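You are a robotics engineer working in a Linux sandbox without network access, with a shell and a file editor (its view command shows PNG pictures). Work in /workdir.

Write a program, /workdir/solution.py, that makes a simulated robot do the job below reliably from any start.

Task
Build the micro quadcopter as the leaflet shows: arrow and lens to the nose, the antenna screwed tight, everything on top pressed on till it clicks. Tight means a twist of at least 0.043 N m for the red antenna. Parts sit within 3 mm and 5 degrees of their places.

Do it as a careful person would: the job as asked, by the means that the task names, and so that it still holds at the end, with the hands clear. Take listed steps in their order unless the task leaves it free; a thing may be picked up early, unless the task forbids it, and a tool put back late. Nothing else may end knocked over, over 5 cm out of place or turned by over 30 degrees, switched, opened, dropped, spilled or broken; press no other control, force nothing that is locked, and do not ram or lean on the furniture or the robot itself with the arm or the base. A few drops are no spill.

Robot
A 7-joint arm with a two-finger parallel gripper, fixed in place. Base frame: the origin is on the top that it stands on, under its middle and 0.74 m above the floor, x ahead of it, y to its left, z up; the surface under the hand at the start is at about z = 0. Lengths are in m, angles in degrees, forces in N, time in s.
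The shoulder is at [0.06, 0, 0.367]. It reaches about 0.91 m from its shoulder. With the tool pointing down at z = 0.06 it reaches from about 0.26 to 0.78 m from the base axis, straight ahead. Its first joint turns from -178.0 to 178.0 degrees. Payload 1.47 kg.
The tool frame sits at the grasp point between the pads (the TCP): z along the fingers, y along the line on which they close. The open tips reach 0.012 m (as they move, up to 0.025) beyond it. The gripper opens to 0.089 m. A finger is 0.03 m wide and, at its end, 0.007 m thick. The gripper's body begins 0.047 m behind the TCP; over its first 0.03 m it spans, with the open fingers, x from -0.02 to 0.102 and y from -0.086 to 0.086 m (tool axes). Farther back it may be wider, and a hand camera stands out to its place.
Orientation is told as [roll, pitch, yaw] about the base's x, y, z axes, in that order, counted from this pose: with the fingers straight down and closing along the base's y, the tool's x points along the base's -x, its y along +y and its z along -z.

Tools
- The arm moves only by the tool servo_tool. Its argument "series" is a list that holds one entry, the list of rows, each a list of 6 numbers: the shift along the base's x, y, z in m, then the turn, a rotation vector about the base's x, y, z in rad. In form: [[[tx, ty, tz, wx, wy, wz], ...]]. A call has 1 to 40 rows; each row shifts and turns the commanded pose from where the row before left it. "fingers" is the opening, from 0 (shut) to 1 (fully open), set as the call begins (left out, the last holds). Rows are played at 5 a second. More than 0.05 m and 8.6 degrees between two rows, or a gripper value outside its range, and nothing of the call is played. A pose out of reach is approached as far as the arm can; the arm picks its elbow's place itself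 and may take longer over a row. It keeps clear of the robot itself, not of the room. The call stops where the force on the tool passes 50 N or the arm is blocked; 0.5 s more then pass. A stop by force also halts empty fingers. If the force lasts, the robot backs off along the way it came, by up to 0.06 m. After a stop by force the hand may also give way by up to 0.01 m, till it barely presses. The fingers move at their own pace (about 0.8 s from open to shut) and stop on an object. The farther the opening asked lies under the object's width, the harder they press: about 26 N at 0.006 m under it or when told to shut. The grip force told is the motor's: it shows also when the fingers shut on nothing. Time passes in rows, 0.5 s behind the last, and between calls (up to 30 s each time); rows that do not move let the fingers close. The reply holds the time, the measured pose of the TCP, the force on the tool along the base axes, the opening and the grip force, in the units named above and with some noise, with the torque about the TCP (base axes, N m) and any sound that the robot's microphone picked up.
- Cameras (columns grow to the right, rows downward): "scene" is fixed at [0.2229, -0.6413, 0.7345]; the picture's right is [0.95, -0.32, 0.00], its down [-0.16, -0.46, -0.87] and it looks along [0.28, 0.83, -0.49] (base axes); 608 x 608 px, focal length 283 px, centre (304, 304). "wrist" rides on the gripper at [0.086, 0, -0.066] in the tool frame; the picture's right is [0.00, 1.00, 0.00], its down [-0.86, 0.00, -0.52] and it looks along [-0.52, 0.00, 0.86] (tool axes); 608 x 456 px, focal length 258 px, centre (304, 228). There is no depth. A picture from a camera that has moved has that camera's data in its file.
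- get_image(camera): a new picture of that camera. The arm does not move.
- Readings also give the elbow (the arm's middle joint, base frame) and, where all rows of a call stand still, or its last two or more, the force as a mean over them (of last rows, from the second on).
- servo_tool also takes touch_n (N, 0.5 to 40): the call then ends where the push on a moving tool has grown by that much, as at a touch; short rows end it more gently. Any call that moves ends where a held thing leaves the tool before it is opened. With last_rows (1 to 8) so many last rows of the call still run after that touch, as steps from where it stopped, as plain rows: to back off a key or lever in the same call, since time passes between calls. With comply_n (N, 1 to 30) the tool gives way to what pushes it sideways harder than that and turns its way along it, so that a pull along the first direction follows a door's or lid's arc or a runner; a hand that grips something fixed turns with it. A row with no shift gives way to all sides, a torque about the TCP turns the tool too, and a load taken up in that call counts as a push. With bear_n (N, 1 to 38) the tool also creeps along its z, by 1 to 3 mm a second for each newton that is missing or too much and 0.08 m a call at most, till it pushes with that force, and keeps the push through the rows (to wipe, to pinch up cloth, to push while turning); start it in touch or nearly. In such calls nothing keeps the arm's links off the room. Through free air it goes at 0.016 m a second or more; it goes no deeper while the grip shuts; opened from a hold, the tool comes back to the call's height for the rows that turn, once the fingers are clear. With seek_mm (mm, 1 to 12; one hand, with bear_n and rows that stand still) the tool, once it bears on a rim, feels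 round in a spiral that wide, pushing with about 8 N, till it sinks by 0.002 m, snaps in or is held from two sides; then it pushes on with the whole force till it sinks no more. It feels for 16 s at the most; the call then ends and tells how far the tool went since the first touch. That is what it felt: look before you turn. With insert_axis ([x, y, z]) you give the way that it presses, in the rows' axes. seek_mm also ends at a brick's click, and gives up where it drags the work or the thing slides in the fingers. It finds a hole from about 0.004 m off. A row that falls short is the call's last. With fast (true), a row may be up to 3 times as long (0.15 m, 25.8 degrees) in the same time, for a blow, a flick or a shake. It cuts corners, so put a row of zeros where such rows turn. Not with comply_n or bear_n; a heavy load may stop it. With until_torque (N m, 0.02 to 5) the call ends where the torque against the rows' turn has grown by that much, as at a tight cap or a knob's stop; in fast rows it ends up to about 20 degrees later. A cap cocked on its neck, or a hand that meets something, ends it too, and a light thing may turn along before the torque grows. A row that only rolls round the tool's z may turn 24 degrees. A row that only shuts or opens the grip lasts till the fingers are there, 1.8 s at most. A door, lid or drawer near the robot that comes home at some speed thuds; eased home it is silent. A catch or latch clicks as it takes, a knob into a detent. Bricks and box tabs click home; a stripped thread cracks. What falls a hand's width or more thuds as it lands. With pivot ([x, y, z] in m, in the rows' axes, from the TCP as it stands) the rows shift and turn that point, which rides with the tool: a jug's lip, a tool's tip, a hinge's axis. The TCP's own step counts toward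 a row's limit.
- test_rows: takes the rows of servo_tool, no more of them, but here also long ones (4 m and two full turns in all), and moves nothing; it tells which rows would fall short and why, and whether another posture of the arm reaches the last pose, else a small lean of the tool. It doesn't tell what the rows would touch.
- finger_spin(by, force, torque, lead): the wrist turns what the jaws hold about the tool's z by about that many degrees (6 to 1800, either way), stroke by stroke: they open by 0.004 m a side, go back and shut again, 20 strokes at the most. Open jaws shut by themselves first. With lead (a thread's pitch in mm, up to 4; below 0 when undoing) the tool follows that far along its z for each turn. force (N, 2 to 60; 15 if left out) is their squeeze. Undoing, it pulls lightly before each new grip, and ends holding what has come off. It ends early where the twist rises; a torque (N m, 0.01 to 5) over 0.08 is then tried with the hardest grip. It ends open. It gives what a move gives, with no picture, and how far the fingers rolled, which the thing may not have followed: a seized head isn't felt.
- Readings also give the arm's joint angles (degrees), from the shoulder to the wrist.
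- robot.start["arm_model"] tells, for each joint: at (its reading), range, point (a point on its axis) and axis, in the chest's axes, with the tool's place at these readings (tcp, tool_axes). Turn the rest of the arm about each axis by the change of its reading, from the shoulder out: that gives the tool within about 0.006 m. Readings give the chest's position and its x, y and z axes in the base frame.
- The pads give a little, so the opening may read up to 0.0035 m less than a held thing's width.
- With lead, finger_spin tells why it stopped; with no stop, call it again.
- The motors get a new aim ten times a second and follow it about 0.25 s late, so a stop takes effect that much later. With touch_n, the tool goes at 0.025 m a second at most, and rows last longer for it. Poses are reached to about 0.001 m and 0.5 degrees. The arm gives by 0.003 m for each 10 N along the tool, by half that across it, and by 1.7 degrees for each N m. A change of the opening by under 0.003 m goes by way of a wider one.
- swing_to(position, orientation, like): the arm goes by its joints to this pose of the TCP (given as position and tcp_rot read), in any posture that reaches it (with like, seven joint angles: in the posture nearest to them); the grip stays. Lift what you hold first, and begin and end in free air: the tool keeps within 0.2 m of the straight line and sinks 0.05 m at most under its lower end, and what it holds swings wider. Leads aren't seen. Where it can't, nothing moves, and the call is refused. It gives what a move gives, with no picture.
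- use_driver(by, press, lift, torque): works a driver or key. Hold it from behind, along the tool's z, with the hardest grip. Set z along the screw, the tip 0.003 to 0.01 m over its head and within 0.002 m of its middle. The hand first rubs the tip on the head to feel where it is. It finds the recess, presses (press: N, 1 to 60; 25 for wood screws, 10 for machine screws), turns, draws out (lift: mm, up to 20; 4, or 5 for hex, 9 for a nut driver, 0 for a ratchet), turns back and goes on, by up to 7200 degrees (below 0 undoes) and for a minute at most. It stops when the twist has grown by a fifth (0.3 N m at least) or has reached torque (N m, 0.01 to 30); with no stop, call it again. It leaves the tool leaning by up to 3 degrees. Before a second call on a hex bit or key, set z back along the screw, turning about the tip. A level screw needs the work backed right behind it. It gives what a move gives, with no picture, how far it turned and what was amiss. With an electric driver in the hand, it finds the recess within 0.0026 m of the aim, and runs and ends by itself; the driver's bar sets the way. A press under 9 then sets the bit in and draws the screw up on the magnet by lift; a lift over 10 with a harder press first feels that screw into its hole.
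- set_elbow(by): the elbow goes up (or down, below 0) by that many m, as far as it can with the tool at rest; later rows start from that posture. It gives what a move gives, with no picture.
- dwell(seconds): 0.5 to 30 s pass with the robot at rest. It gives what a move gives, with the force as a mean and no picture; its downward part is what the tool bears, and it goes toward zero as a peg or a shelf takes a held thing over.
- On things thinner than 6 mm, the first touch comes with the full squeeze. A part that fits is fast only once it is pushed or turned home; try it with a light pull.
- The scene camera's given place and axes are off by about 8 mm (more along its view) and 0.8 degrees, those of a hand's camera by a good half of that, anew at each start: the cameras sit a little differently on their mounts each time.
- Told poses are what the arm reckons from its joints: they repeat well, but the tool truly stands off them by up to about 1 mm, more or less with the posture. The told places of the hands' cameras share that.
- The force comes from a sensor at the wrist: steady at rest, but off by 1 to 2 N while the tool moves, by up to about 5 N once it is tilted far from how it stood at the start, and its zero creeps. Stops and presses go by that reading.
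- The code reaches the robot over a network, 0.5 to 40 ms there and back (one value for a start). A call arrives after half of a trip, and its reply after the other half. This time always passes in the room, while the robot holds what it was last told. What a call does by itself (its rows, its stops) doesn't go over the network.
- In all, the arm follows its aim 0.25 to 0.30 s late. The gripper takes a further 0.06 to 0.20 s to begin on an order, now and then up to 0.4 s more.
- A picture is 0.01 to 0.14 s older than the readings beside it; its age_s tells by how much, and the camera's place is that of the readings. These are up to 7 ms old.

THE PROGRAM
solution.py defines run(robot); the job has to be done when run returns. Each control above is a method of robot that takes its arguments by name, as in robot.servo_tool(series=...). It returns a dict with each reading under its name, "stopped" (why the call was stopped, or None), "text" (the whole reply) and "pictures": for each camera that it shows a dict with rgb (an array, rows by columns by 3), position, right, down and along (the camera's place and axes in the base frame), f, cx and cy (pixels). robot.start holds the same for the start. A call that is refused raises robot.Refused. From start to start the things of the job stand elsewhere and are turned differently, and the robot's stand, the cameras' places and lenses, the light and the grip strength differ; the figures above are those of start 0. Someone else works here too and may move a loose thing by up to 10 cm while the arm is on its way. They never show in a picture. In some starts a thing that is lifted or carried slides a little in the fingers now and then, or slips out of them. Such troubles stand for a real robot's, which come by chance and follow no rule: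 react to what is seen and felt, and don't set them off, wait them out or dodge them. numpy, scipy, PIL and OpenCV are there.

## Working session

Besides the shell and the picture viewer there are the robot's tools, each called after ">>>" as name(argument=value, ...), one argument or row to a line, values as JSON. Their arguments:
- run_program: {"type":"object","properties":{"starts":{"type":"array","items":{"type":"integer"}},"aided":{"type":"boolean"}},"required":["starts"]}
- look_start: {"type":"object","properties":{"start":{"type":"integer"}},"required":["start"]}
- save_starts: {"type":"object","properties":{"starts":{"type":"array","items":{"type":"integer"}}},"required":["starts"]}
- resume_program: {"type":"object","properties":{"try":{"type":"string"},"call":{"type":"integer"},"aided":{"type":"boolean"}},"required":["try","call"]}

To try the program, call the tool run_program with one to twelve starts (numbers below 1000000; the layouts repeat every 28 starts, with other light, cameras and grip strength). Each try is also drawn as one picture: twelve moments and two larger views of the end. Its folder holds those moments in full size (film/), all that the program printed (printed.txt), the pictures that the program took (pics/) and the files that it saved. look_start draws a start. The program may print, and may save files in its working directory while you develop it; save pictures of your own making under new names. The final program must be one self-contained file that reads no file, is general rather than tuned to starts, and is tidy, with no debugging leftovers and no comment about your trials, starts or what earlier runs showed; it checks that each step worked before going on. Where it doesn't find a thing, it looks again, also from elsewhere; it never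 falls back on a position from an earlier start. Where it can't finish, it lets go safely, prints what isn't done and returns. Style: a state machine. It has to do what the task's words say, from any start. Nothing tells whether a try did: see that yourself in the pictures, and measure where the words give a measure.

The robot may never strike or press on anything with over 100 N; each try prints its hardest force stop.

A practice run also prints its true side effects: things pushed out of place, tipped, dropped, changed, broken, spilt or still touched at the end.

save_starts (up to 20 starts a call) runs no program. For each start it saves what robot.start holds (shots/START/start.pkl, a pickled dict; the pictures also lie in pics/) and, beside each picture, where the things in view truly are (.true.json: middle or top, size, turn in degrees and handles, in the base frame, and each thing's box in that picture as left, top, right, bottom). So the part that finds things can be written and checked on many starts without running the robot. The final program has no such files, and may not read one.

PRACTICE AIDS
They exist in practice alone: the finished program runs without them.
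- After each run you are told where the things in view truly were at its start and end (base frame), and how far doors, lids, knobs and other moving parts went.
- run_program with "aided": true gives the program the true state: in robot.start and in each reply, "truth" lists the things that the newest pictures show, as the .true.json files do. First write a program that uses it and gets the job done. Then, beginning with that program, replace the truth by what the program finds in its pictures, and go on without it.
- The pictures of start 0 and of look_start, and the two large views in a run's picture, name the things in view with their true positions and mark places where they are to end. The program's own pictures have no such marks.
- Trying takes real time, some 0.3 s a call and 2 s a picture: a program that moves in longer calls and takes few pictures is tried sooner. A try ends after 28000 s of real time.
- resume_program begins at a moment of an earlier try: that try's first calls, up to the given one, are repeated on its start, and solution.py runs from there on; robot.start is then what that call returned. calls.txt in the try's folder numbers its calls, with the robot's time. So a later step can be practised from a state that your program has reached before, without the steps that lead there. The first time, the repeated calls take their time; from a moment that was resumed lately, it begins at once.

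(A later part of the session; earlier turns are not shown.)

```bash
cd /workdir && cat src/b_models.py src/c_vision.py src/d_search.py
```

```text
# ------------------------------------------------------------------------------------------ models
# A part's origin is the middle of its underside. The frame's nose is at -y, its tail at +y.

MOTORS = grid([-50, 50], [-42, 42])


def frame_shape(zp=11.1, tp=2.5, zg=17.4, zm=25.3, bx=17.9, by=30.4, tx=11.9, ty=58, cx=10.9, cl=10.3, cy=-46.6, cw=1.2, cz=15.9, aw=3.7, ax=8, ay=12.2, rp=10.3, rm=6.7, sy=47, sr=3, sz=22.1, hr=3.9, hz=17.5, rs=1.2, zs=32.2):
    solids = painted('black', plate(bx, by, 5, zp - tp, zp), plate(tx, ty, 4, zp - tp, zp))
    for motor in MOTORS:
        root = np.sign(motor) * (ax, ay)
        side = unit(motor - root)[::-1] * (aw, -aw)
        arm = prism([root + side, root - side, motor - side, motor + side], zp - tp, zp)
        solids += painted('black', arm, cylinder(rp, zp - tp, zp, motor), cylinder(rm, 0, zg, motor))
        solids += painted('yellow', cylinder(rm, zg, zm, motor))
        solids += painted('white', cylinder(rs, zm, zs, motor, 6),
                          cylinder(.8, zp, 20.6, np.sign(motor) * 12.75, 6))
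    walls = mirrored(box(cx - cw, cx, -cl, cl, zp, cz)) + mirrored(box(-cx, cx, cl - cw, cl, zp, cz), Y)
    solids += painted('red', *[wall + cy * Y for wall in walls])
    solids += painted('white', *mirrored(cylinder(2, zp, 24, (0, 24.5), 8), Y))
    solids += painted('yellow', cylinder(sr, hz, sz, (0, sy), 12), cylinder(hr, zp, hz, (0, sy), 12))
    return solids


def controller_shape(h=16.3, z0=3, z1=5, g=12.8, gr=3, gz=7.3, c=7.9, cz=13.6, tb=6.5, ty=5.3, ta=7.5, k0=11.6, k1=15.8, ky=3.8, kz=7.9):
    grommets = [cylinder(gr, 0, gz, at, 12) for at in grid([-g, g], [-g, g])]
    arrow = prism([(-tb, ty), (tb, ty), (0, -ta)], cz, cz + .2)
    return (painted('circuit', plate(h, h, 3, z0, z1)) + painted('blue', *grommets)
            + painted('black', box(-c, c, -c, c, z1, cz))
            + painted('white', arrow, *mirrored(box(k0, k1, -ky, ky, z1, kz))))


def camera_shape(h=9.3, hy=8.3, z=19.2, b=0.7, r=5.4, l=18.2, lz=12.3):
    lens = cylinder(r, -l, -hy, (0, lz))[:, [0, 2, 1]]
    return painted('blue', bevelled(h, hy, z, b)) + painted('black', lens)


def cover_shape(hx=19.2, hy=20.5, z0=17.8, z1=19.5, tx=10.9, ty=31.4, s0=17.8, sy=19.8, sz=4.1, r=4.4, py=24.6, r0=9.2, r1=10.9, ry=20, rz=25.2, e0=29.8, e1=31.4, ex=5.7, ez=23.2):
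    return painted('yellow', box(-hx, hx, -hy, hy, z0, z1), box(-tx, tx, -ty, ty, z0, z1),
                   *mirrored(box(s0, hx, -sy, sy, sz, z0)), *mirrored(box(r0, r1, -ry, ry, z1, rz)),
                   *mirrored(cylinder(r, 0, z0, (0, py), 12), Y), *mirrored(box(-ex, ex, e0, e1, z1, ez), Y))


def battery_shape(hx=8.3, hy=28.6, z=19.2, b=1.3, lx=5.4, l0=-13, l1=22.8):
    return painted('purple', bevelled(hx, hy, z, b)) + painted('label', box(-lx, lx, l0, l1, z, z + .1))


def antenna_shape(r=8.7, z0=41.1, z1=59.2, b=0.9, sr=1.6, nr=5, nz=8.5, cr=3.6, cz=11):
    return (painted('red', lathe([(r - b, z0), (r, z0 + b), (r, z1 - b), (r - b, z1)]))
            + painted('black', cylinder(sr, cz, z0, sides=8))
            + painted('yellow', cylinder(nr, 0, nz, sides=12), cylinder(cr, nz, cz, sides=12)))


def duct_shape(r1=29, r0=26.8, z=21.8, h0=7.8, h1=10.6, hz=5.8, sw=1.3, sz=2.4):
    spokes = transform(turn(Z, [0, 120, 240]), box(-sw, sw, h1 - .5, r0 + .5, 0, sz))
    return painted('white', *tube(r0, r1, 0, z, 24), *tube(h0, h1, 0, hz, 12), *spokes)


def propeller_shape(colour='orange', hand=1, r=5.7, z=12.5, z1=11.2, r1=3.9, bc=15, bl=9.6, bw=4.8, bz=3.6, pitch=23):
    blade = transform(turn(X, hand * pitch), prism(circle(1, 16) * (bl, bw), -.3, .3)) + (bc, 0, bz)
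    return (painted(colour, lathe([(r, 0), (r, z1), (r1, z)]), blade, blade * (-1, -1, 1))
            + painted('black', cylinder(1.8, -.1, 0, sides=8)))


# -------------------------------------------------------------------------------------------- hand

FULL_OPENING = 0.0889
FINGERS_DOWN = pose(np.diag([-1., 1, -1]))


def fingertip(opening):
    """How far the fingertips reach beyond the TCP."""
    return np.sqrt(.055 ** 2 - (opening / 2 - .009) ** 2) - .03004


@lru_cache(maxsize=None)
def hand_solids(opening_mm):
    pad, tip = opening_mm / 2, fingertip(opening_mm * MM) / MM
    blade = np.vstack([box(-15, 15, pad, pad + 7, tip - 1, tip), box(-15, 15, pad, pad + 12, tip - 40, tip - 39)])
    knuckle = np.vstack([box(-16, 16, pad, pad + 14, tip - 38, tip - 37), box(-16, 16, pad + 2, pad + 35, tip - 68, tip - 54)])
    links = np.vstack([box(-19, 19, pad + 4, pad + 35, tip - 60, tip - 59), box(-19, 19, 12, 72, -100, -88)])
    return [*mirrored(blade, Y), *mirrored(knuckle, Y), *mirrored(links, Y),
            box(-39, 39, -60, 60, -170, -74), box(39, 108, -48, 48, -125, -47)]


# ------------------------------------------------------------------------------------------ vision

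class View:
    """One wrist picture, with its colours evened out. Its camera stands at tool @ mount."""

    def __init__(self, picture, tool, opening, mount, gains=1):
        self.tool, self.opening, self.mount = tool, opening, mount
        self.focal, self.centre = picture['f'], np.array([picture['cx'], picture['cy']])
        rgb = picture['rgb'] * np.float32(gains)
        self.rgb = rgb * np.float32(125 / np.median(rgb[:len(rgb) * 2 // 3:4, ::4].max(-1)))

    @property
    def camera(self):
        return self.tool @ self.mount

    def pixels(self, local):
        return self.centre + self.focal * local[..., :2] / np.maximum(local[..., 2:], .01)

    def project(self, points):
        return self.pixels(transform(inverse(self.camera), points))

    def rays(self, pixels):
        local = np.concatenate([(pixels - self.centre) / self.focal, np.ones_like(pixels[..., :1])], -1)
        return unit(local @ self.camera[:3, :3].T)

    def sample(self, pixels, image=None, method=cv2.INTER_LINEAR):
        image = self.rgb if image is None else image
        at = (pixels - .5).astype(np.float32).reshape(-1, pixels.shape[-2], 2)
        values = [cv2.remap(image, at[k:k + 30000], None, method) for k in range(0, len(at), 30000)]
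        return np.concatenate(values).reshape(pixels.shape[:-1] + image.shape[2:])

    @cached_property
    def free(self):
        """1 where the picture shows the room, 0 where it may show the hand."""
        mask = np.zeros(self.rgb.shape[:2], np.uint8)
        mask[3:int(self.centre[1] + .62 * self.focal), 3:-3] = 1
        for solid in hand_solids(round(self.opening / MM))[:6]:
            corners = self.pixels(transform(inverse(self.mount), solid * MM))
            cv2.fillConvexPoly(mask, cv2.convexHull(corners.astype(np.int32)), 0)
        return cv2.erode(mask, np.ones((5, 5))).astype(np.float32)

    def shows(self, points):
        return self.sample(self.project(points), self.free) > .5


@dataclass
class Sight:
    """A view as seen from the frame in which a pose is sought, with the bodies that may hide it."""
    view: View
    in_hand: bool = False
    hiding: list = field(default_factory=list)

    @property
    def camera(self):
        return self.view.mount if self.in_hand else self.view.camera

    def features(self, shape, poses, exact):
        """The outline and the patches of the shape at each pose, and the poses from the camera."""
        local = inverse(self.camera) @ poses
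        eyes = origin(inverse(local))
        if not exact:
            return *shape.sketch(eyes), local
        count = 500 if shape.radius > .05 else 220
        return shape.outline(eyes[0], count)[None], shape.patches(eyes[0], 150)[None], local

    def seen(self, points, exact):
        """Which of these points (camera frame) nothing known stands in front of."""
        pixels = self.view.pixels(points)
        if self.in_hand:
            return (abs(pixels - self.view.centre) < self.view.centre - 4).all(-1)
        seen = self.view.sample(pixels, self.view.free) > .5
        for shape, at in self.hiding if exact else []:
            camera = inverse(at) @ self.camera
            rays = points[0] @ camera[:3, :3].T
            near = norm(np.cross(unit(rays), shape.middle - origin(camera)), axis=1) < shape.radius
            if near.any():
                seen[0, near] &= shape.cast(origin(camera), rays[near])[1] > .995
        return seen

    def match(self, outline, local, reach, exact):
        """Looks across each model edge for the picture's edge, up to reach pixels either way.

        Returns the points in the camera frame, the gradient of their pixel offsets, the offsets
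        found, the strength of each edge (0 to 1) and which points are in sight.
        """
        view = self.view
        points = transform(local, outline[..., :3])
        across = unit((outline[..., 3:6] @ np.swapaxes(local[:, :3, :3], 1, 2))[..., :2])
        step = max(reach / 6, .5 if exact else .75)
        gap = max(1, round(1.5 / step))
        half = int(np.ceil(reach / step))
        offsets = np.arange(-half - gap, half + gap + 1) * step
        lines = view.pixels(points)[..., None, :] + offsets[:, None] * across[..., None, :]
        if exact:
            along = across[..., None, ::-1] * (1, -1)
            rgb = sum(view.sample(lines + k * along, method=cv2.INTER_CUBIC) for k in (-1, 0, 1)) / 3
        else:
            rgb = view.sample(lines)
        inside = outline[..., 6:7].astype(int)
        own = likeness(rgb, inside)
        before, after = own[..., :-2 * gap], own[..., 2 * gap:]
        alike = outline[..., 7:8] == inside
        colour = np.where(alike, .8 * np.minimum(before, after), before * (1 - .7 * after))
        colour = np.where(inside == COLOURS.index('white'), .3 + .7 * np.maximum(colour, .6 * before), colour)
        span = max(1, round(.9 / step))
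        change = np.roll(rgb, -span, -2) - np.roll(rgb, span, -2)
        change = np.sqrt(np.einsum('...i,...i', change, change))[..., gap:-gap]
        offsets = offsets[gap:-gap]
        strength = colour * change / (change + 14) * 1.25
        best = (strength * np.exp(-.5 * (offsets / reach) ** 2)).argmax(-1)[..., None]
        for _ in range(2 if exact else 0):
            best = np.clip(best, 1, 2 * half - 1)
            best = best - 1 + np.take_along_axis(change, best + [-1, 0, 1], -1).argmax(-1)[..., None]
        best = np.clip(best, 1, 2 * half - 1)
        a, b, c = np.moveaxis(np.take_along_axis(change, best + [-1, 0, 1], -1), -1, 0)
        found = offsets[best[..., 0]] + step * np.clip((c - a) / np.maximum(4 * b - 2 * a - 2 * c, 1e-3), -1, 1)
        slant = -(across * points[..., :2]).sum(-1, keepdims=True) / points[..., 2:]
        gradient = np.concatenate([across, slant], -1) * view.focal / points[..., 2:]
        strength = np.minimum(np.take_along_axis(strength, best, -1)[..., 0], 1)
        return points, gradient, found, strength, self.seen(points, exact)


LOOSE = (.02, .02, .02, 1, 1, 1)
FLAT = (.02, .02, 1e-5, 1e-4, 1e-4, 1)


def robust_step(jacobian, offsets, weights, reach, drift, sigma):
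    """The step that best explains the edge offsets, given the drift so far from a prior guess."""
    stiffness, step = 1 / np.square(sigma), np.zeros_like(drift)
    for spread in (reach, reach / 2, reach / 4):
        residual = offsets - np.einsum('nki,ni->nk', jacobian, step)
        weighted = np.swapaxes(jacobian * (weights / (1 + (residual / spread) ** 2))[..., None], 1, 2)
        step = np.linalg.solve(weighted @ jacobian + np.diag(stiffness),
                               weighted @ offsets[..., None] - (stiffness * drift)[..., None])[..., 0]
    return step


def pose_jacobian(camera, points, gradient, pivots):
    gradient = gradient @ camera[:3, :3].T
    return np.concatenate([gradient, np.cross(transform(camera, points) - pivots[:, None], gradient)], -1)


def refine(shape, sights, poses, reaches, sigma=LOOSE, exact=False):
    """Draws each of the poses toward the edges in the pictures; an exact fit takes a single pose."""
    start = poses = poses @ shift(shape.middle)
    for reach in reaches:
        rows = []
        for sight in sights:
            outline, _, local = sight.features(shape, poses @ shift(-shape.middle), exact)
            points, gradient, found, strength, seen = sight.match(outline, local, reach, exact)
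            weights = strength * seen * 150 / max(outline.shape[1], 1) / reach
            rows.append((pose_jacobian(sight.camera, points, gradient, origin(poses)), found, weights))
        rows = [np.concatenate(column, 1) for column in zip(*rows)]
        poses = advance(poses, robust_step(*rows, reach, difference(start, poses), sigma))
    return poses @ shift(-shape.middle)


def agreement(shape, sights, poses, exact=False):
    """How well the pictures bear out each pose, from 0 to 1."""
    total, weight = 0, 1e-6
    for sight in sights:
        outline, patches, local = sight.features(shape, poses, exact)
        _, _, found, strength, seen = sight.match(outline, local, 2, exact)
        edges = (strength * np.exp(-.5 * (found / (.8 if exact else 1.1)) ** 2) * seen).sum(1)
        points = transform(local, patches[..., :3])
        shown = sight.seen(points, exact)
        colours = likeness(sight.view.sample(sight.view.pixels(points)), patches[..., 3].astype(int))
        share = seen.mean(1)
        total += share * (.6 * edges / (seen.sum(1) + 1) + .4 * (colours * shown).sum(1) / (shown.sum(1) + 1))
        weight += share
    return total / np.maximum(weight, .5)


def polish(shape, sights, start, sigma=LOOSE, reaches=(2.5, 1.5, 1.5)):
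    fitted = refine(shape, sights, start[None], reaches, sigma, exact=True)
    return fitted[0], agreement(shape, sights, fitted, exact=True)[0]


def calibrate(shape, sights, start):
    """Fits the camera's mount together with the pose of a body that lies flat; returns both."""
    mount = told = sights[0].view.mount
    body = start
    for reach in (8, 6, 4, 3, 2, 1.5, 1.5):
        rows = []
        for sight in sights:
            outline, _, local = sight.features(shape, body[None], True)
            points, gradient, found, strength, seen = sight.match(outline, local, reach, True)
            of_body = pose_jacobian(sight.camera, points, gradient, origin(body)[None])
            of_mount = -pose_jacobian(mount, points, gradient, origin(mount)[None])
            rows.append((np.concatenate([of_body, of_mount], -1), found, strength * seen / reach))
        rows = [np.concatenate(column, 1) for column in zip(*rows)]
        drift = np.r_[difference(start, body), difference(told, mount)][None]
        step = robust_step(*rows, reach, drift, FLAT + (.005,) * 3 + (.01,) * 3)[0]
        body, mount = advance(body, step[:6]), advance(mount, step[6:])
        for sight in sights:
            sight.view.mount = mount
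    return body, mount


def colour_centre(colour, sights, guess, radius):
    """The point near guess on which the pictures centre a patch of this colour."""
    point = guess
    disc = grid(*[np.linspace(-1, 1, 41)] * 2)
    disc = disc[norm(disc, axis=1) < 1]
    for _ in range(3):
        stiffness = np.diag([1e-3, 1e-3, .05])
        pull = stiffness @ guess
        for sight in sights:
            view, local = sight.view, transform(inverse(sight.camera), point[None])[0]
            pixels = view.pixels(local) + disc * radius * view.focal / max(local[2], .05)
            weights = likeness(view.sample(pixels), COLOURS.index(colour)) ** 2
            weights = weights if sight.in_hand else weights * view.sample(pixels, view.free)
            if weights.mean() > .005:
                ray = unit(sight.camera[:3, :3] @ np.r_[weights @ pixels / weights.sum() - view.centre, view.focal])
                across = np.eye(3) - np.outer(ray, ray)
                stiffness, pull = stiffness + across, pull + across @ origin(sight.camera)
        point = np.linalg.solve(stiffness, pull)
    return point


def distinct(poses, scores, count, degrees=12):
    """The best of the poses, leaving out those that repeat a better one."""
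    kept = []
    for k in np.argsort(-scores):
        twins = (np.einsum('nij,ij->n', poses[kept, :3, :3], poses[k, :3, :3]) > 1 + 2 * np.cos(np.radians(degrees)))
        if not (twins & (norm(origin(poses[kept]) - origin(poses[k]), axis=1) < 3 * MM)).any():
            kept.append(k)
        if len(kept) == count:
            break
    return poses[kept]


QUARTER_TURNS = pose(Rotation.create_group('O').as_matrix())


def search(shape, colour, spins, sights, guess, implausible, sigma=LOOSE):
    """Finds a body in any attitude near guess. Returns (pose, score) pairs, the best first."""
    place, _, solid = shape.surface
    patch = place[shape.colours[solid] == COLOURS.index(colour)]
    centre = patch.mean(0)
    point = colour_centre(colour, sights, guess, norm(patch - centre, axis=1).max() + 6 * MM)
    tilts = np.array([align(Z, up) for up in [Z, -Z, *directions(36)]])
    poses = shift(point) @ (tilts[:, None] @ turn(Z, spins)).reshape(-1, 4, 4) @ shift(-centre)
    scale = np.mean([s.view.focal / norm(origin(s.camera) - point) for s in sights])
    far = float(np.clip(.25 * shape.radius * scale, 4, 12))

    def narrow(poses, reaches, count):
        poses = refine(shape, sights, poses, reaches, sigma)
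        return distinct(poses, agreement(shape, sights, poses) - implausible(poses), count)

    poses = narrow(poses, (far, far * .7, 4), 30)
    poses = narrow(poses, (far * .6, 4, 3, 2), 6)
    twins = poses[0] @ shift(shape.middle) @ QUARTER_TURNS @ shift(-shape.middle)
    poses = narrow(np.concatenate([poses, twins]), (far * .6, 4, 3, 2), 4)
    fits = [polish(shape, sights, p, sigma) for p in poses]
    return sorted([(p, score - implausible(p[None])[0]) for p, score in fits], key=lambda fit: -fit[1])
```

```bash
cd /workdir && cat dev/base.py dev/off.py dev/data.py tmp/board.py tmp/t1.py tmp/t2.py tmp/t4.py
```

```text
import numpy as np, pickle, time
from scipy.spatial.transform import Rotation as Rot
R0=np.diag([-1.,1,-1])
def rot_of(r): return Rot.from_euler('xyz',r['tcp_rot'],degrees=True).as_matrix()@R0
def rpy_of(R): return Rot.from_matrix(R@R0).as_euler('xyz',degrees=True)
def Rz(a): return Rot.from_euler('z',a,degrees=True).as_matrix()
def Ry(a): return Rot.from_euler('y',a,degrees=True).as_matrix()
def Rx(a): return Rot.from_euler('x',a,degrees=True).as_matrix()
CAM_P=np.array([0.086,0,-0.066]); CAM_R=np.array([[0,1,0],[-0.856,0,-0.517],[-0.517,0,0.856]]).T
class Arm:
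    def __init__(s,robot):
        s.robot=robot; s.last=robot.start; s.p=np.array(s.last['position']); s.R=rot_of(s.last); s.log=[]
    def note(s,r,tag=''):
        s.last=r; s.p=np.array(r['position']); s.R=rot_of(r)
        return r
    def rows(s,p,R,step=0.045,ang=8):
        d=np.array(p)-s.p; w=Rot.from_matrix(R@s.R.T).as_rotvec()
        n=max(1,int(np.ceil(max(np.linalg.norm(d)/step,np.degrees(np.linalg.norm(w))/ang))))
        return [list(np.r_[d,w]/n)]*n
    def go(s,p,R=None,step=0.045,ang=8,**k):
        R=s.R if R is None else R
        rows=s.rows(p,R,step,ang)
        while rows:
            r=s.note(s.robot.servo_tool(series=[rows[:40]],**k)); rows=rows[40:]
            if r['stopped']: print('stopped',r['stopped']); break
        return r
    def look(s,tag='',cam='wrist'):
        r=s.robot.get_image(camera=cam)
        s.log.append((tag,r)); return r
    def save(s,name='log.pkl'):
        pickle.dump(s.log,open(name,'wb'))
def cam_pose(eye,along,down):
    a=np.array(along,float); a/=np.linalg.norm(a); d=np.array(down,float); d-=a*(a@d); d/=np.linalg.norm(d)
    Rc=np.array([np.cross(d,a),d,a]).T
    R=Rc@CAM_R.T
    u,_,v=np.linalg.svd(R); R=u@v
    return np.array(eye)-R@CAM_P,R
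class Kin:
    def __init__(s,start):
        m=start['arm_model']; c=np.array(start['chest position']); A=np.array(start['chest axes']).T
        s.at=np.array(m['at']); s.range=np.array(m['range'])
        s.pt=np.array(m['point'])@A.T+c; s.ax=np.array(m['axis'])@A.T; s.ax/=np.linalg.norm(s.ax,axis=1)[:,None]
        s.p=A@m['tcp']+c; s.R=Rot.from_matrix(A@np.array(m['tool_axes']).T).as_matrix()
    def fk(s,q):
        R=np.eye(3); t=np.zeros(3); P=[];A=[]
        E=Rot.from_rotvec(s.ax*np.radians(np.array(q)-s.at)[:,None]).as_matrix()
        for i in range(7):
            P.append(R@s.pt[i]+t); A.append(R@s.ax[i])
            t=t+R@(s.pt[i]-E[i]@s.pt[i]); R=R@E[i]
        return R@s.p+t,R@s.R,np.array(P),np.array(A)
    def ik(s,p,R):
        az=np.degrees(np.arctan2(p[1],p[0]-0.06)); yaw=np.degrees(np.arctan2(-R[1,0],-R[0,0]))
        q=np.array([az,10,0,100,0,70,(az-yaw)%360-180.])
        for it in range(60):
            pp,RR,P,A=s.fk(q)
            e=np.r_[p-pp,0.3*Rot.from_matrix(R@RR.T).as_rotvec()]
            if np.linalg.norm(e)<1e-5: break
            J=np.vstack([np.cross(A,pp-P).T,0.3*A.T]); J[:,2]=0
            d=J.T@np.linalg.solve(J@J.T+1e-4*np.eye(6),e); d=np.degrees(d); d*=min(1,20/abs(d).max()); q+=d
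        q[6]=(q[6]+180)%360-180
        return q,np.linalg.norm(e)<1e-3 and (q>s.range[:,0]).all() and (q<s.range[:,1]).all()
def tip_z(w): return 0.012+np.sqrt(0.055**2-(w/2-0.009)**2)-0.042039
def grid(x,y,z,s=0.008):
    return np.stack(np.meshgrid(*[np.linspace(a,b,max(2,int(np.ceil((b-a)/s))+1)) for a,b in (x,y,z)]),-1).reshape(-1,3)
def hand_pts(w):
    t=tip_z(w); P=[]
    for sg in (-1,1):
        P.append(grid((-.015,.015),(w/2,w/2+.01),(t-.04,t))*[1,sg,1])
        P.append(grid((-.015,.015),(w/2,w/2+.04),(t-.07,t-.04))*[1,sg,1])
    P.append(grid((-.02,.102),(-.04,.04),(-.08,-.047)))
    P.append(grid((-.045,.11),(-.06,.06),(-.16,-.08),0.02))
    return np.vstack(P)
def truth_clear(p,R,w,things):
    P=hand_pts(w)@R.T+p; d=P[:,2].min()-0.018
    for t in things:
        if 'board' in t['name']: continue
        Q=(P-t['centre'])@Rz(t['yaw'])
        if 'leaflet' in t['name']:
            d=min(d,np.maximum(np.maximum(abs(Q[:,0])-.21,(-Q[:,1]-.0965+.364*P[:,2])*.94),P[:,2]-.265).min())
        else:
            e=abs(Q)-np.array(t['size'])/2
            if t['tilt']>1: e=(np.linalg.norm(Q,axis=1)-np.linalg.norm(t['size'])/2)[:,None]
            d=min(d,e.max(1).min())
    d=min(d,(abs(P-[0,0,0.05])-[0.2,0.2,0.05]).max(1).min())
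    return d
def split(R):
    z=R[:,2]; ax=np.cross([0,0,-1.],z); n=np.linalg.norm(ax)
    tv=ax/n*np.arctan2(n,-z[2]) if n>1e-9 else np.zeros(3)
    M=Rot.from_rotvec(-tv).as_matrix()@R@R0
    return tv,np.degrees(np.arctan2(M[1,0],M[0,0]))
def azim(p): return np.degrees(np.arctan2(p[1],p[0]-.06))
def rows2(s,p,R,step=0.045,ang=8):
    t0,y0=split(s.R); t1,y1=split(R)
    y0=azim(s.p)+(y0-azim(s.p))%360; y1=azim(p)+(y1-azim(p))%360
    d=np.array(p)-s.p
    n=max(1,int(np.ceil(max(np.linalg.norm(d)/step,(abs(y1-y0)+np.degrees(np.linalg.norm(t1-t0)))/ang))))
    Rs=[Rot.from_rotvec(t0+(t1-t0)*u).as_matrix()@Rz(y0+(y1-y0)*u)@R0 for u in np.linspace(0,1,n+1)]
    return [list(np.r_[d/n,Rot.from_matrix(b@a.T).as_rotvec()]) for a,b in zip(Rs,Rs[1:])]
Arm.rows=rows2
import sys,time; sys.path.insert(0,'/workdir/dev')
from prog import *; from data import *; from mont import montage
np.set_printoptions(precision=2,suppress=True,linewidth=160)
def tool_of(r): return pose(Rotation.from_euler('xyz',r['tcp_rot'],degrees=True).as_matrix(),r['position'])@FINGERS_DOWN
def cam_of(p): return pose(Rotation.from_matrix(np.array([p['right'],p['down'],p['along']]).T).as_matrix(),p['position'])
def told_mount(start): return inverse(tool_of(start))@cam_of(start['pictures']['wrist'])
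def mkview(r,p,told,mount,gains=1):
    return View(p,pose(cam_of(p)[:3,:3]@told[:3,:3].T,r['position']),r['grip_width'],mount,gains)
def overlay(sight,shape,T,out=300,size=None,gamma=.75):
    v=sight.view; o,_,local=sight.features(shape,T[None],True); uv=v.pixels(transform(local,o[...,:3]))[0]
    c=(uv.min(0)+uv.max(0))/2; w=size or max((uv.max(0)-uv.min(0)).max()*1.3,50); s=out/w
    A=np.array([[s,0,out/2-s*(c[0]-.5)],[0,s,out/2-s*(c[1]-.5)]])
    im=cv2.warpAffine(v.rgb,A,(out,out),flags=cv2.INTER_CUBIC); im=(255*np.clip(im/255.,0,1)**gamma).astype(np.uint8)
    for p in (uv-c)*s+out/2: cv2.circle(im,(int(round(p[0])),int(round(p[1]))),1,(255,0,255),-1)
    return im[::-1,::-1].copy()
def text(im,s): cv2.putText(im,s,(3,14),0,.45,(255,255,255)); return im
import pickle,glob,numpy as np
RUNS=sorted(glob.glob('/workdir/runs/00[89]_start*/log.pkl'))
def load(f):
    L=pickle.load(open(f,'rb')); start=L[0][1]; things=L[-1][1]
    shots=[(t,r,im['pictures']['wrist']) for t,r,im in L[1:-1]]
    parts={}
    for t,r,p in shots:
        if isinstance(t,tuple): parts.setdefault((t[0],tuple(t[1])),[]).append((r,p))
    tr={(x['name'],tuple(x['centre'])):x for x in things}
    return start,shots,[(tr[k],v) for k,v in parts.items()],things
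import sys,pickle,json; sys.path.insert(0,'dev')
from mont import *
import time
def find_board(pics):
    step=.006; g=np.arange(-150,151)*step; X,Y=np.meshgrid(g,g); P=np.stack([X,Y,X*0+.018],-1)
    ev=[]
    for p in pics:
        z=(P-p['position'])@p['along']; uv=proj(p,P); uv[z<.05]=-9
        im=cv2.GaussianBlur(p['rgb'].astype(np.float32),(0,0),1)
        blue=(im[...,1:].mean(2)-im[...,0])/(im.mean(2)+20)
        e=np.clip((blue-.04)/.06,0,1)-.5*np.clip((-blue-.12)/.08,0,1)
        ev.append(cv2.remap(e,uv[...,0].astype(np.float32),uv[...,1].astype(np.float32),cv2.INTER_LINEAR))
    ev=np.mean(ev,0); best=(-1e9,)
    u=np.arange(-60,61)*step; U,V=np.meshgrid(u,u)
    for a in range(0,180,3):
        c,s=np.cos(np.radians(a)),np.sin(np.radians(a)); x,y=abs(c*U+s*V),abs(c*V-s*U)
        d=np.maximum(x-.29,y-.14); k=np.where(d<0,1.*(np.maximum(x,y)>.06),-1.*(d<.03))
        r=cv2.filter2D(ev,-1,k/(k>0).sum(),borderType=cv2.BORDER_CONSTANT); j=np.unravel_index(r.argmax(),r.shape)
        best=max(best,(r[j],X[j],Y[j],a))
    return best
if __name__=='__main__':
  for i in range(40):
    s=pickle.load(open(f'shots/{i}/start.pkl','rb')); t=time.time()
    b=find_board(s['pictures'].values())
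    T=[x for c in('wrist','scene') for x in json.load(open(f'shots/{i}/pics/000_{c}.true.json'))['things'] if 'frame' in x['name']]
    print(i,np.round(b,3),(T[0]['centre'],T[0]['yaw']) if T else None,round(time.time()-t,2))
import sys; sys.path.insert(0,'/workdir/dev')
from off import *
t=time.time(); colour_table(); print('table',time.time()-t)
FR=Shape(frame_shape()); ims=[]; out={}
for f in RUNS:
    start,shots,parts,things=load(f); told=told_mount(start)
    fr=[x for x in things if 'frame' in x['name']][0]; T=shift([*fr['centre'][:2],.026])@turn(Z,fr['yaw'])
    v=mkview(*shots[0][1:],told,told); pts=transform(T,np.c_[grid(np.linspace(-.25,.25,40),np.linspace(-.12,.12,20)),np.full(800,-.008)])
    rgb=v.sample(v.project(pts))[v.shows(pts)]; g=np.array([.85,1,1])/np.median(rgb/rgb[:,1:2],0)
    t=time.time()
    S=[Sight(mkview(r,p,told,told,g)) for tag,r,p in shots if tag in('top','survey','frame')]
    B,m=calibrate(FR,S,T); d=difference(told,m); e=difference(T,B)
    print(f[-16:-8],g,'mount',d[:3]*1000,np.degrees(d[3:]),'frame',e[:2]*1000,np.degrees(e[5:]),np.array([agreement(FR,[s],B[None],True)[0] for s in S]),round(time.time()-t,2))
    out[f]=(B,m,g)
    im=np.clip(S[-1].view.rgb*(.5+.5*S[-1].view.free[...,None]),0,255).astype(np.uint8)
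    ims.append(overlay(S[-2],FR,B,456)); 
    if len(ims)==9: ims+= [im[:,76:532],np.clip(S[0].view.rgb*(.5+.5*S[0].view.free[...,None]),0,255).astype(np.uint8)[:,152:]]
pickle.dump(out,open('/workdir/tmp/cal.pkl','wb'))
montage(ims,4)
import sys; sys.path.insert(0,'/workdir/dev')
from off import *
cal=pickle.load(open('/workdir/tmp/cal.pkl','rb'))
K={'green flight controller':(Shape(controller_shape()),'circuit',range(0,90,30)),'blue camera':(Shape(camera_shape()),'blue',range(0,90,30)),'yellow cover':(Shape(cover_shape()),'yellow',range(0,180,30)),
'slim purple battery':(Shape(battery_shape()),'purple',range(0,180,30)),'red antenna':(Shape(antenna_shape()),'red',[0]),'white duct':(Shape(duct_shape()),'white',range(0,120,30)),
'orange propeller':(Shape(propeller_shape('orange',1)),'orange',range(0,180,30)),'green propeller':(Shape(propeller_shape('green',-1)),'green',range(0,180,30))}
only=sys.argv[1:]
if __name__=='__main__':
  ims=[]; res=[]; rng=np.random.default_rng(0)
  for f in RUNS:
    start,shots,parts,things=load(f); told=told_mount(start); B,m,g=cal[f]
    def ground(P):
        q=transform(inverse(B),P); return np.where((abs(q[...,0])<.29)&(abs(q[...,1])<.14),.018,0)
    for t,vs in parts:
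        if only and not any(o in t['name'] for o in only): continue
        sh,col,sp=K[t['name']]; S=[Sight(mkview(r,p,told,m,g)) for r,p in vs]
        def impl(poses):
            P=transform(poses,sh.cloud[::3]); q=transform(inverse(B),P); d=np.minimum(P[...,2],box_distance(q,(-.29,-.14,-1),(.29,.14,-.008))).min(-1)
            return .15*ramp(abs(d),.001,.005)
        t0=time.time(); fits=search(sh,col,list(sp),S,np.array(t['centre'])+rng.normal(0,.005,3),impl); dt=time.time()-t0
        T,s=fits[0]; e=(transform(T,sh.middle[None])[0]-t['centre'])*1000; tilt=angle_between(T[:3,2],Z)
        yaw=(np.degrees(np.arctan2(T[1,0],T[0,0]))-t['yaw']+180)%360-180
        bad=norm(e)>2.5 or abs(tilt-t['tilt'])>4
        res.append((f,t,T,s))
        print(f[-10:-8],t['name'][-8:],e.round(1),'tilt %d/%d yaw %d'%(t['tilt'],tilt,yaw),np.array([x[1] for x in fits[:3]]),'%.1fs'%dt,'BAD' if bad else '')
        if bad: ims+=[text(overlay(s_,sh,T,230),f[-10:-8]) for s_ in S]
  if ims: montage(ims[:48],8)
  if not only: pickle.dump(res,open('/workdir/tmp/fits.pkl','wb'))
import sys; sys.path.insert(0,'/workdir/dev'); sys.path.insert(0,'/workdir/tmp')
from off import *
from t2 import K
start=pickle.load(open('shots/0/start.pkl','rb')); told=told_mount(start)
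L=pickle.load(open('runs/007_start0/log.pkl','rb')); L5=pickle.load(open('runs/005_start0/log.pkl','rb'))
FR=Shape(frame_shape()); S=[Sight(mkview(r,im['pictures']['wrist'],told,told)) for _,r,im in L5]
B,m=calibrate(FR,S,shift([.375,.28,.026])); print(origin(B),difference(told,m)*1000)
seats={'green flight controller':(0,0,11),'blue camera':(0,-46.6,11),'yellow cover':(0,0,11),'slim purple battery':(0,0,30.5),'red antenna':(0,47,16),'white duct':(50,-42,11)}
ims=[]; placed=[]
for i in range(6):
    name=L[4*i][0][:-4]; sh=K[name][0]; V=[mkview(r,im['pictures']['wrist'],told,m) for _,r,im in L[4*i:4*i+4]]
    seat=shift(np.array(seats[name])*MM)@turn(Z,180 if i in(3,5) else 0)
    hid=[(s,B@t) for s,t in placed]
    Bh,sb=polish(FR,[Sight(V[1],hiding=hid)],B,(.001,.001,.001,.003,.003,.01))
    # held
    G=inverse(V[2].tool)@B@seat@(shift([0,0,.004]) if i==4 else np.eye(4))
    Gh,sg=polish(sh,[Sight(V[1],True)],G,(.003,.001,.003,.02,.1,.02 if i!=5 else 1),(5,3,2,1.5)); d=difference(G,Gh)
    Gi,sg2=polish(sh,[Sight(V[2],True)],G,(.003,.001,.003,.02,.1,.02 if i!=5 else 1),(5,3,2,1.5)); d2=difference(G,Gi)
    hid.append((sh,B@seat))
    Ba,sa=polish(FR,[Sight(V[3],hiding=hid)],B,(.001,.001,.001,.003,.003,.01))
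    T,s=polish(sh,[Sight(V[3],hiding=hid[:-1]+[(FR,Ba)])],Ba@seat,(.003,.003,1e-4,.001,.001,.1),(4,3,2,1.5))
    print(name,'frame@hover',difference(B,Bh)*1000,round(sb,2),'\n  held',d[:3]*1000,np.degrees(d[3:]),round(sg,2),'in',d2[:3]*1000,np.degrees(d2[3:]),'\n  seated',origin(inverse(Ba)@T)*1000,round(s,2),'frame',difference(B,Ba)*1000,round(sa,2))
    ims+=[overlay(Sight(V[1],True),sh,Gh),overlay(Sight(V[3]),sh,T)]; placed.append((sh,seat))
montage(ims,6)
```

View /workdir/start0/pics/000_scene.png

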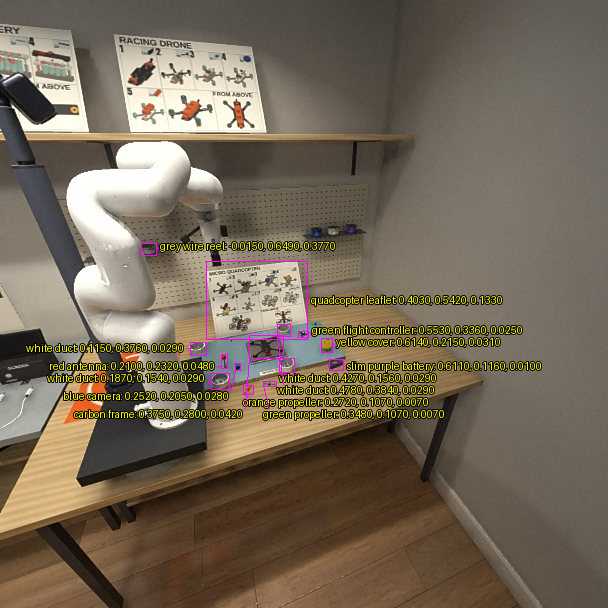

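```bash
cd /workdir && python - <<'E'
import re
s=open('tmp/t4.py').read()
s=s.replace("for _,r,im in L5]","for _,r,im in [x for x in L5 if len(x)==3]]")
open('tmp/t4.py','w').write(s)
E
python tmp/t4.py; cat dev/mont.py; cat dev/exp007.py
```

```text
[0.38 0.28 0.03] [ 2.9   1.87 -5.24 -1.29  6.36  5.73]
green flight controller frame@hover [-0.14 -0.26 -0.06  0.12  0.21 -0.05] 0.49 
  held [0.12 0.38 0.25] [ 0.34 -0.59  0.09] 0.56 in [0.28 0.38 0.13] [0.01 0.54 0.1 ] 
  seated [ 0.05 -0.14 11.  ] 0.67 frame [-0.15 -0.07 -0.13 -0.01  0.13  0.83] 0.61
blue camera frame@hover [ 0.2  -0.09 -0.16 -0.26  0.06  0.63] 0.55 
  held [ 0.48  0.18 -0.11] [-0.39 -2.99  0.41] 0.74 in [-1.12  0.24  1.14] [-0.3  -3.59  0.4 ] 
  seated [  0.03 -46.52  11.  ] 0.83 frame [ 0.03  0.25  0.05 -0.07 -0.02  0.1 ] 0.59
yellow cover frame@hover [ 0.08  0.15 -0.11  0.02  0.09 -0.44] 0.41 
  held [ 0.76  0.49 -0.42] [ 0.23  1.11 -0.21] 0.66 in [ 0.67  0.44 -0.5 ] [ 0.42  0.62 -0.36] 
  seated [ 0.02 -0.37 11.01] 0.74 frame [ 0.2  -0.01 -0.17 -0.07  0.07  0.01] 0.51
slim purple battery frame@hover [ 0.09 -0.11 -0.08 -0.06  0.15  0.75] 0.57 
  held [-0.87  0.67 -0.16] [0.02 0.44 0.13] 0.69 in [-0.18  0.73 -1.08] [-0.15  0.62  0.33] 
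  seated [-0.03 -0.63 30.51] 0.75 frame [ 0.13 -0.59 -0.22 -0.02  0.07  0.51] 0.57
red antenna frame@hover [ 0.01 -0.39  0.09  0.21  0.08 -0.54] 0.54 
  held [-0.3  -0.01  1.12] [ 0.27  0.34 -0.02] 0.62 in [-0.77  0.34  1.39] [-0.07  0.05 -0.04] 
  seated [-0.19 47.02 16.  ] 0.7 frame [ 0.46 -0.3  -0.07 -0.02  0.05  1.02] 0.56
white duct frame@hover [ 0.48 -0.08 -0.32 -0.03  0.18 -2.38] 0.38 
  held [ 0.23 -0.58 -0.17] [ 0.26  0.24 -0.52] 0.59 in [ 0.39 -0.57 -0.37] [0.52 0.3  0.84] 
  seated [ 49.55 -42.14  11.01] 0.6 frame [ 0.13  0.34 -0.11  0.03 -0.11  0.85] 0.44
import numpy as np, cv2
from PIL import Image
def montage(ims,cols,path='/workdir/tmp/m.png'):
    ims=list(ims)
    h=max(i.shape[0] for i in ims); w=max(i.shape[1] for i in ims)
    ims=[np.pad(i,((0,h-i.shape[0]),(0,w-i.shape[1]),(0,0))) for i in ims]
    while len(ims)%cols: ims.append(ims[0]*0)
    Image.fromarray(np.vstack([np.hstack(ims[r:r+cols]) for r in range(0,len(ims),cols)]).astype(np.uint8)).save(path)
def proj(pic,X):
    d=np.asarray(X)-pic['position']; z=d@pic['along']
    return np.stack([pic['cx']+pic['f']*(d@pic['right'])/z,pic['cy']+pic['f']*(d@pic['down'])/z],-1)
def crop(im,uv,w,out=450,flip=False,gamma=1):
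    s=out/w; M=np.array([[s,0,out/2-s*uv[0]],[0,s,out/2-s*uv[1]]])
    r=cv2.warpAffine(np.ascontiguousarray(im),M,(out,out),flags=cv2.INTER_CUBIC)
    if gamma!=1: r=(255*(r/255.)**gamma).astype(np.uint8)
    return r[::-1,::-1] if flip else r
def ortho(pic,c,size,out=900,yaw=0,gamma=0.6,step=0.01):
    g=(np.arange(out)-out/2)*size/out; X,Y=np.meshgrid(g,-g); a=np.radians(yaw)
    P=np.stack([c[0]+X*np.cos(a)-Y*np.sin(a),c[1]+X*np.sin(a)+Y*np.cos(a),X*0+c[2]],-1)
    uv=(proj(pic,P)-0.5).astype(np.float32)
    im=cv2.remap(np.ascontiguousarray(pic['rgb']),uv[...,0],uv[...,1],cv2.INTER_CUBIC)
    im=(255*(im/255.)**gamma).astype(np.uint8)
    n=int(size/2/step)
    for i in range(-n,n+1):
        for j in range(-n,n+1):
            cv2.drawMarker(im,(int(out/2+i*step/size*out),int(out/2+j*step/size*out)),(0,255,255) if i and j else (255,0,255),cv2.MARKER_CROSS,7)
    return im
import numpy as np, pickle, time
from scipy.spatial.transform import Rotation as Rot
R0=np.diag([-1.,1,-1])
def rot_of(r): return Rot.from_euler('xyz',r['tcp_rot'],degrees=True).as_matrix()@R0
def rpy_of(R): return Rot.from_matrix(R@R0).as_euler('xyz',degrees=True)
def Rz(a): return Rot.from_euler('z',a,degrees=True).as_matrix()
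def Ry(a): return Rot.from_euler('y',a,degrees=True).as_matrix()
def Rx(a): return Rot.from_euler('x',a,degrees=True).as_matrix()
CAM_P=np.array([0.086,0,-0.066]); CAM_R=np.array([[0,1,0],[-0.856,0,-0.517],[-0.517,0,0.856]]).T
class Arm:
    def __init__(s,robot):
        s.robot=robot; s.last=robot.start; s.p=np.array(s.last['position']); s.R=rot_of(s.last); s.log=[]
    def note(s,r,tag=''):
        s.last=r; s.p=np.array(r['position']); s.R=rot_of(r)
        return r
    def rows(s,p,R,step=0.045,ang=8):
        d=np.array(p)-s.p; w=Rot.from_matrix(R@s.R.T).as_rotvec()
        n=max(1,int(np.ceil(max(np.linalg.norm(d)/step,np.degrees(np.linalg.norm(w))/ang))))
        return [list(np.r_[d,w]/n)]*n
    def go(s,p,R=None,step=0.045,ang=8,**k):
        R=s.R if R is None else R
        rows=s.rows(p,R,step,ang)
        while rows:
            r=s.note(s.robot.servo_tool(series=[rows[:40]],**k)); rows=rows[40:]
            if r['stopped']: print('stopped',r['stopped']); break
        return r
    def look(s,tag='',cam='wrist'):
        r=s.robot.get_image(camera=cam)
        s.log.append((tag,r)); return r
    def save(s,name='log.pkl'):
        pickle.dump(s.log,open(name,'wb'))
def cam_pose(eye,along,down):
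    a=np.array(along,float); a/=np.linalg.norm(a); d=np.array(down,float); d-=a*(a@d); d/=np.linalg.norm(d)
    Rc=np.array([np.cross(d,a),d,a]).T
    R=Rc@CAM_R.T
    u,_,v=np.linalg.svd(R); R=u@v
    return np.array(eye)-R@CAM_P,R
class Kin:
    def __init__(s,start):
        m=start['arm_model']; c=np.array(start['chest position']); A=np.array(start['chest axes']).T
        s.at=np.array(m['at']); s.range=np.array(m['range'])
        s.pt=np.array(m['point'])@A.T+c; s.ax=np.array(m['axis'])@A.T; s.ax/=np.linalg.norm(s.ax,axis=1)[:,None]
        s.p=A@m['tcp']+c; s.R=Rot.from_matrix(A@np.array(m['tool_axes']).T).as_matrix()
    def fk(s,q):
        R=np.eye(3); t=np.zeros(3); P=[];A=[]
        E=Rot.from_rotvec(s.ax*np.radians(np.array(q)-s.at)[:,None]).as_matrix()
        for i in range(7):
            P.append(R@s.pt[i]+t); A.append(R@s.ax[i])
            t=t+R@(s.pt[i]-E[i]@s.pt[i]); R=R@E[i]
        return R@s.p+t,R@s.R,np.array(P),np.array(A)
    def ik(s,p,R):
        az=np.degrees(np.arctan2(p[1],p[0]-0.06)); yaw=np.degrees(np.arctan2(-R[1,0],-R[0,0]))
        q=np.array([az,10,0,100,0,70,(az-yaw)%360-180.])
        for it in range(60):
            pp,RR,P,A=s.fk(q)
            e=np.r_[p-pp,0.3*Rot.from_matrix(R@RR.T).as_rotvec()]
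            if np.linalg.norm(e)<1e-5: break
            J=np.vstack([np.cross(A,pp-P).T,0.3*A.T]); J[:,2]=0
            d=J.T@np.linalg.solve(J@J.T+1e-4*np.eye(6),e); d=np.degrees(d); d*=min(1,20/abs(d).max()); q+=d
        q[6]=(q[6]+180)%360-180
        return q,np.linalg.norm(e)<1e-3 and (q>s.range[:,0]).all() and (q<s.range[:,1]).all()
def tip_z(w): return 0.012+np.sqrt(0.055**2-(w/2-0.009)**2)-0.042039
def grid(x,y,z,s=0.008):
    return np.stack(np.meshgrid(*[np.linspace(a,b,max(2,int(np.ceil((b-a)/s))+1)) for a,b in (x,y,z)]),-1).reshape(-1,3)
def hand_pts(w):
    t=tip_z(w); P=[]
    for sg in (-1,1):
        P.append(grid((-.015,.015),(w/2,w/2+.01),(t-.04,t))*[1,sg,1])
        P.append(grid((-.015,.015),(w/2,w/2+.04),(t-.07,t-.04))*[1,sg,1])
    P.append(grid((-.02,.102),(-.04,.04),(-.08,-.047)))
    P.append(grid((-.045,.11),(-.06,.06),(-.16,-.08),0.02))
    return np.vstack(P)
def truth_clear(p,R,w,things):
    P=hand_pts(w)@R.T+p; d=P[:,2].min()-0.018
    for t in things:
        if 'board' in t['name']: continue
        Q=(P-t['centre'])@Rz(t['yaw'])
        if 'leaflet' in t['name']:
            d=min(d,np.maximum(np.maximum(abs(Q[:,0])-.21,(-Q[:,1]-.0965+.364*P[:,2])*.94),P[:,2]-.265).min())
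        else:
            e=abs(Q)-np.array(t['size'])/2
            if t['tilt']>1: e=(np.linalg.norm(Q,axis=1)-np.linalg.norm(t['size'])/2)[:,None]
            d=min(d,e.max(1).min())
    d=min(d,(abs(P-[0,0,0.05])-[0.2,0.2,0.05]).max(1).min())
    return d
def split(R):
    z=R[:,2]; ax=np.cross([0,0,-1.],z); n=np.linalg.norm(ax)
    tv=ax/n*np.arctan2(n,-z[2]) if n>1e-9 else np.zeros(3)
    M=Rot.from_rotvec(-tv).as_matrix()@R@R0
    return tv,np.degrees(np.arctan2(M[1,0],M[0,0]))
def azim(p): return np.degrees(np.arctan2(p[1],p[0]-.06))
def rows2(s,p,R,step=0.045,ang=8):
    t0,y0=split(s.R); t1,y1=split(R)
    y0=azim(s.p)+(y0-azim(s.p))%360; y1=azim(p)+(y1-azim(p))%360
    d=np.array(p)-s.p
    n=max(1,int(np.ceil(max(np.linalg.norm(d)/step,(abs(y1-y0)+np.degrees(np.linalg.norm(t1-t0)))/ang))))
    Rs=[Rot.from_rotvec(t0+(t1-t0)*u).as_matrix()@Rz(y0+(y1-y0)*u)@R0 for u in np.linspace(0,1,n+1)]
    return [list(np.r_[d/n,Rot.from_matrix(b@a.T).as_rotvec()]) for a,b in zip(Rs,Rs[1:])]
Arm.rows=rows2
def run(robot):
    a=Arm(robot); T=robot.start['truth']; F=np.array([.375,.28,.026])
    st={'p':a.p.copy(),'R':a.R.copy()}
    def go(p,R=None,step=.045,**k):
        R=st['R'] if R is None else R
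        a.p,a.R=st['p'],st['R']
        r=a.go(p,R,step=step,**k)
        st['p'],st['R']=(a.p.copy(),R) if r['stopped'] else (np.array(p,float),R)
        return r
    def rel(d,**k):
        r=a.note(robot.servo_tool(series=[[list(d)+[0,0,0]]],**k)); st['p']=st['p']+d; return r
    def fing(w):
        r=a.note(robot.servo_tool(series=[[[0]*6]],fingers=max(0,min(1,w/0.0889)))); return r
    def extra(r): return {k:v for k,v in r.items() if k not in('text','clock','position','tcp_rot','force','moment','grip_width','finger_force','joint angles','elbow',"joints allow a turn about the tool's z of",'chest position','chest axes','truth','pictures') and v}
    def shot(tag): a.log.append((tag,a.last,robot.get_image(camera='wrist'))); return a.log[-1][2]
    def get(name,k=0): return [x for x in T if x['name']==name][k]
    jobs=[('green flight controller',0,(-.2,-.5),.033,1.5,(0,0,11),-90,-90,9.6),
          ('blue camera',0,(0.5,4.5),.019,7,(0,-45.8,11),-90,-90,4.7),
          ('yellow cover',0,(.1,-.5),.0386,6,(0,0,11),-90,-90,13),
          ('slim purple battery',0,(-.3,.15),.017,8.5,(0,0,30),90,-90,6),
          ('red antenna',0,(0,0),.018,43,(0,47,16.5),-90,-90,6),
          ('white duct',2,(.5,.15),.058,8,(50,-42,11),0,180,21),
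          ('white duct',3,(0,0),.058,8,(-50,42,11),0,180,21),
          ('green propeller',1,(0,0),.012,4,(50,-42,25),0,180,7)]
    go([0.3,0.3,0.38])
    for name,k,off,w,tip,seat,gy,py,lead in jobs:
        t=get(name,k); print('==',name)
        c=np.array([*t['centre'][:2],t['foot_top_z'][0]])+Rz(t['yaw'])@[off[0]/1000,off[1]/1000,0]
        R=Rz(t['yaw']+gy)@R0
        if name=='red antenna': R=Rz(150)@R0
        dz=np.array([0,0,tip/1000+tip_z(w)])
        go(np.r_[c[:2],.16],R,fingers=(w+.016)/.0889); go(c+dz+[0,0,.03]); shot(name+' pre')
        r=go(c+dz,step=.01); print('at',((a.p-c-dz)*1000).round(1),r['force'],extra(r))
        r=fing(0); print('grip',r['grip_width'],r['finger_force'],r['force'],extra(r)); 
        go(np.r_[c[:2],.16]); s=F+np.array(seat)/1000+dz
        go(np.r_[s[:2],.16],Rz(py)@R0); go(s+[0,0,lead/1000+.012]); shot(name+' hover')
        r=go(s+[0,0,lead/1000+.002],step=.005); f0=np.array(r['force'])
        for i in range(40):
            dd=.001 if (a.p-s)[2]<.005 or i<4 else .002
            r=rel(np.array([0,0,-dd])); f=np.array(r['force'])-f0
            print(((a.p-s)*1000).round(1),'cmd',round((st['p']-s)[2]*1000,1),f.round(1),r['moment'],r['grip_width'],extra(r))
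            if f[2]>(22 if name!='red antenna' else 5) or (a.p-s)[2]<-.005: break
        shot(name+' in')
        if name=='red antenna':
            for j in range(3):
                r=a.note(robot.finger_spin(by=720,torque=0.055,lead=0.7,force=15)); print(r['text'],((a.p-s)*1000).round(1))
            st['p'],st['R']=a.p.copy(),a.R.copy()
        else:
            for i in range(7):
                r=rel(np.array([0,0,.0015])); f=np.array(r['force'])-f0
                print(' pull',((a.p-s)*1000).round(1),f.round(1),extra(r))
                if f[2]<-3: break
        fing(w+.008); go(np.r_[a.p[:2],.12]); r=shot(name+' after')
        print([x for x in r['truth'] if x['name'] in(name,'carbon frame')])
    a.save()
```

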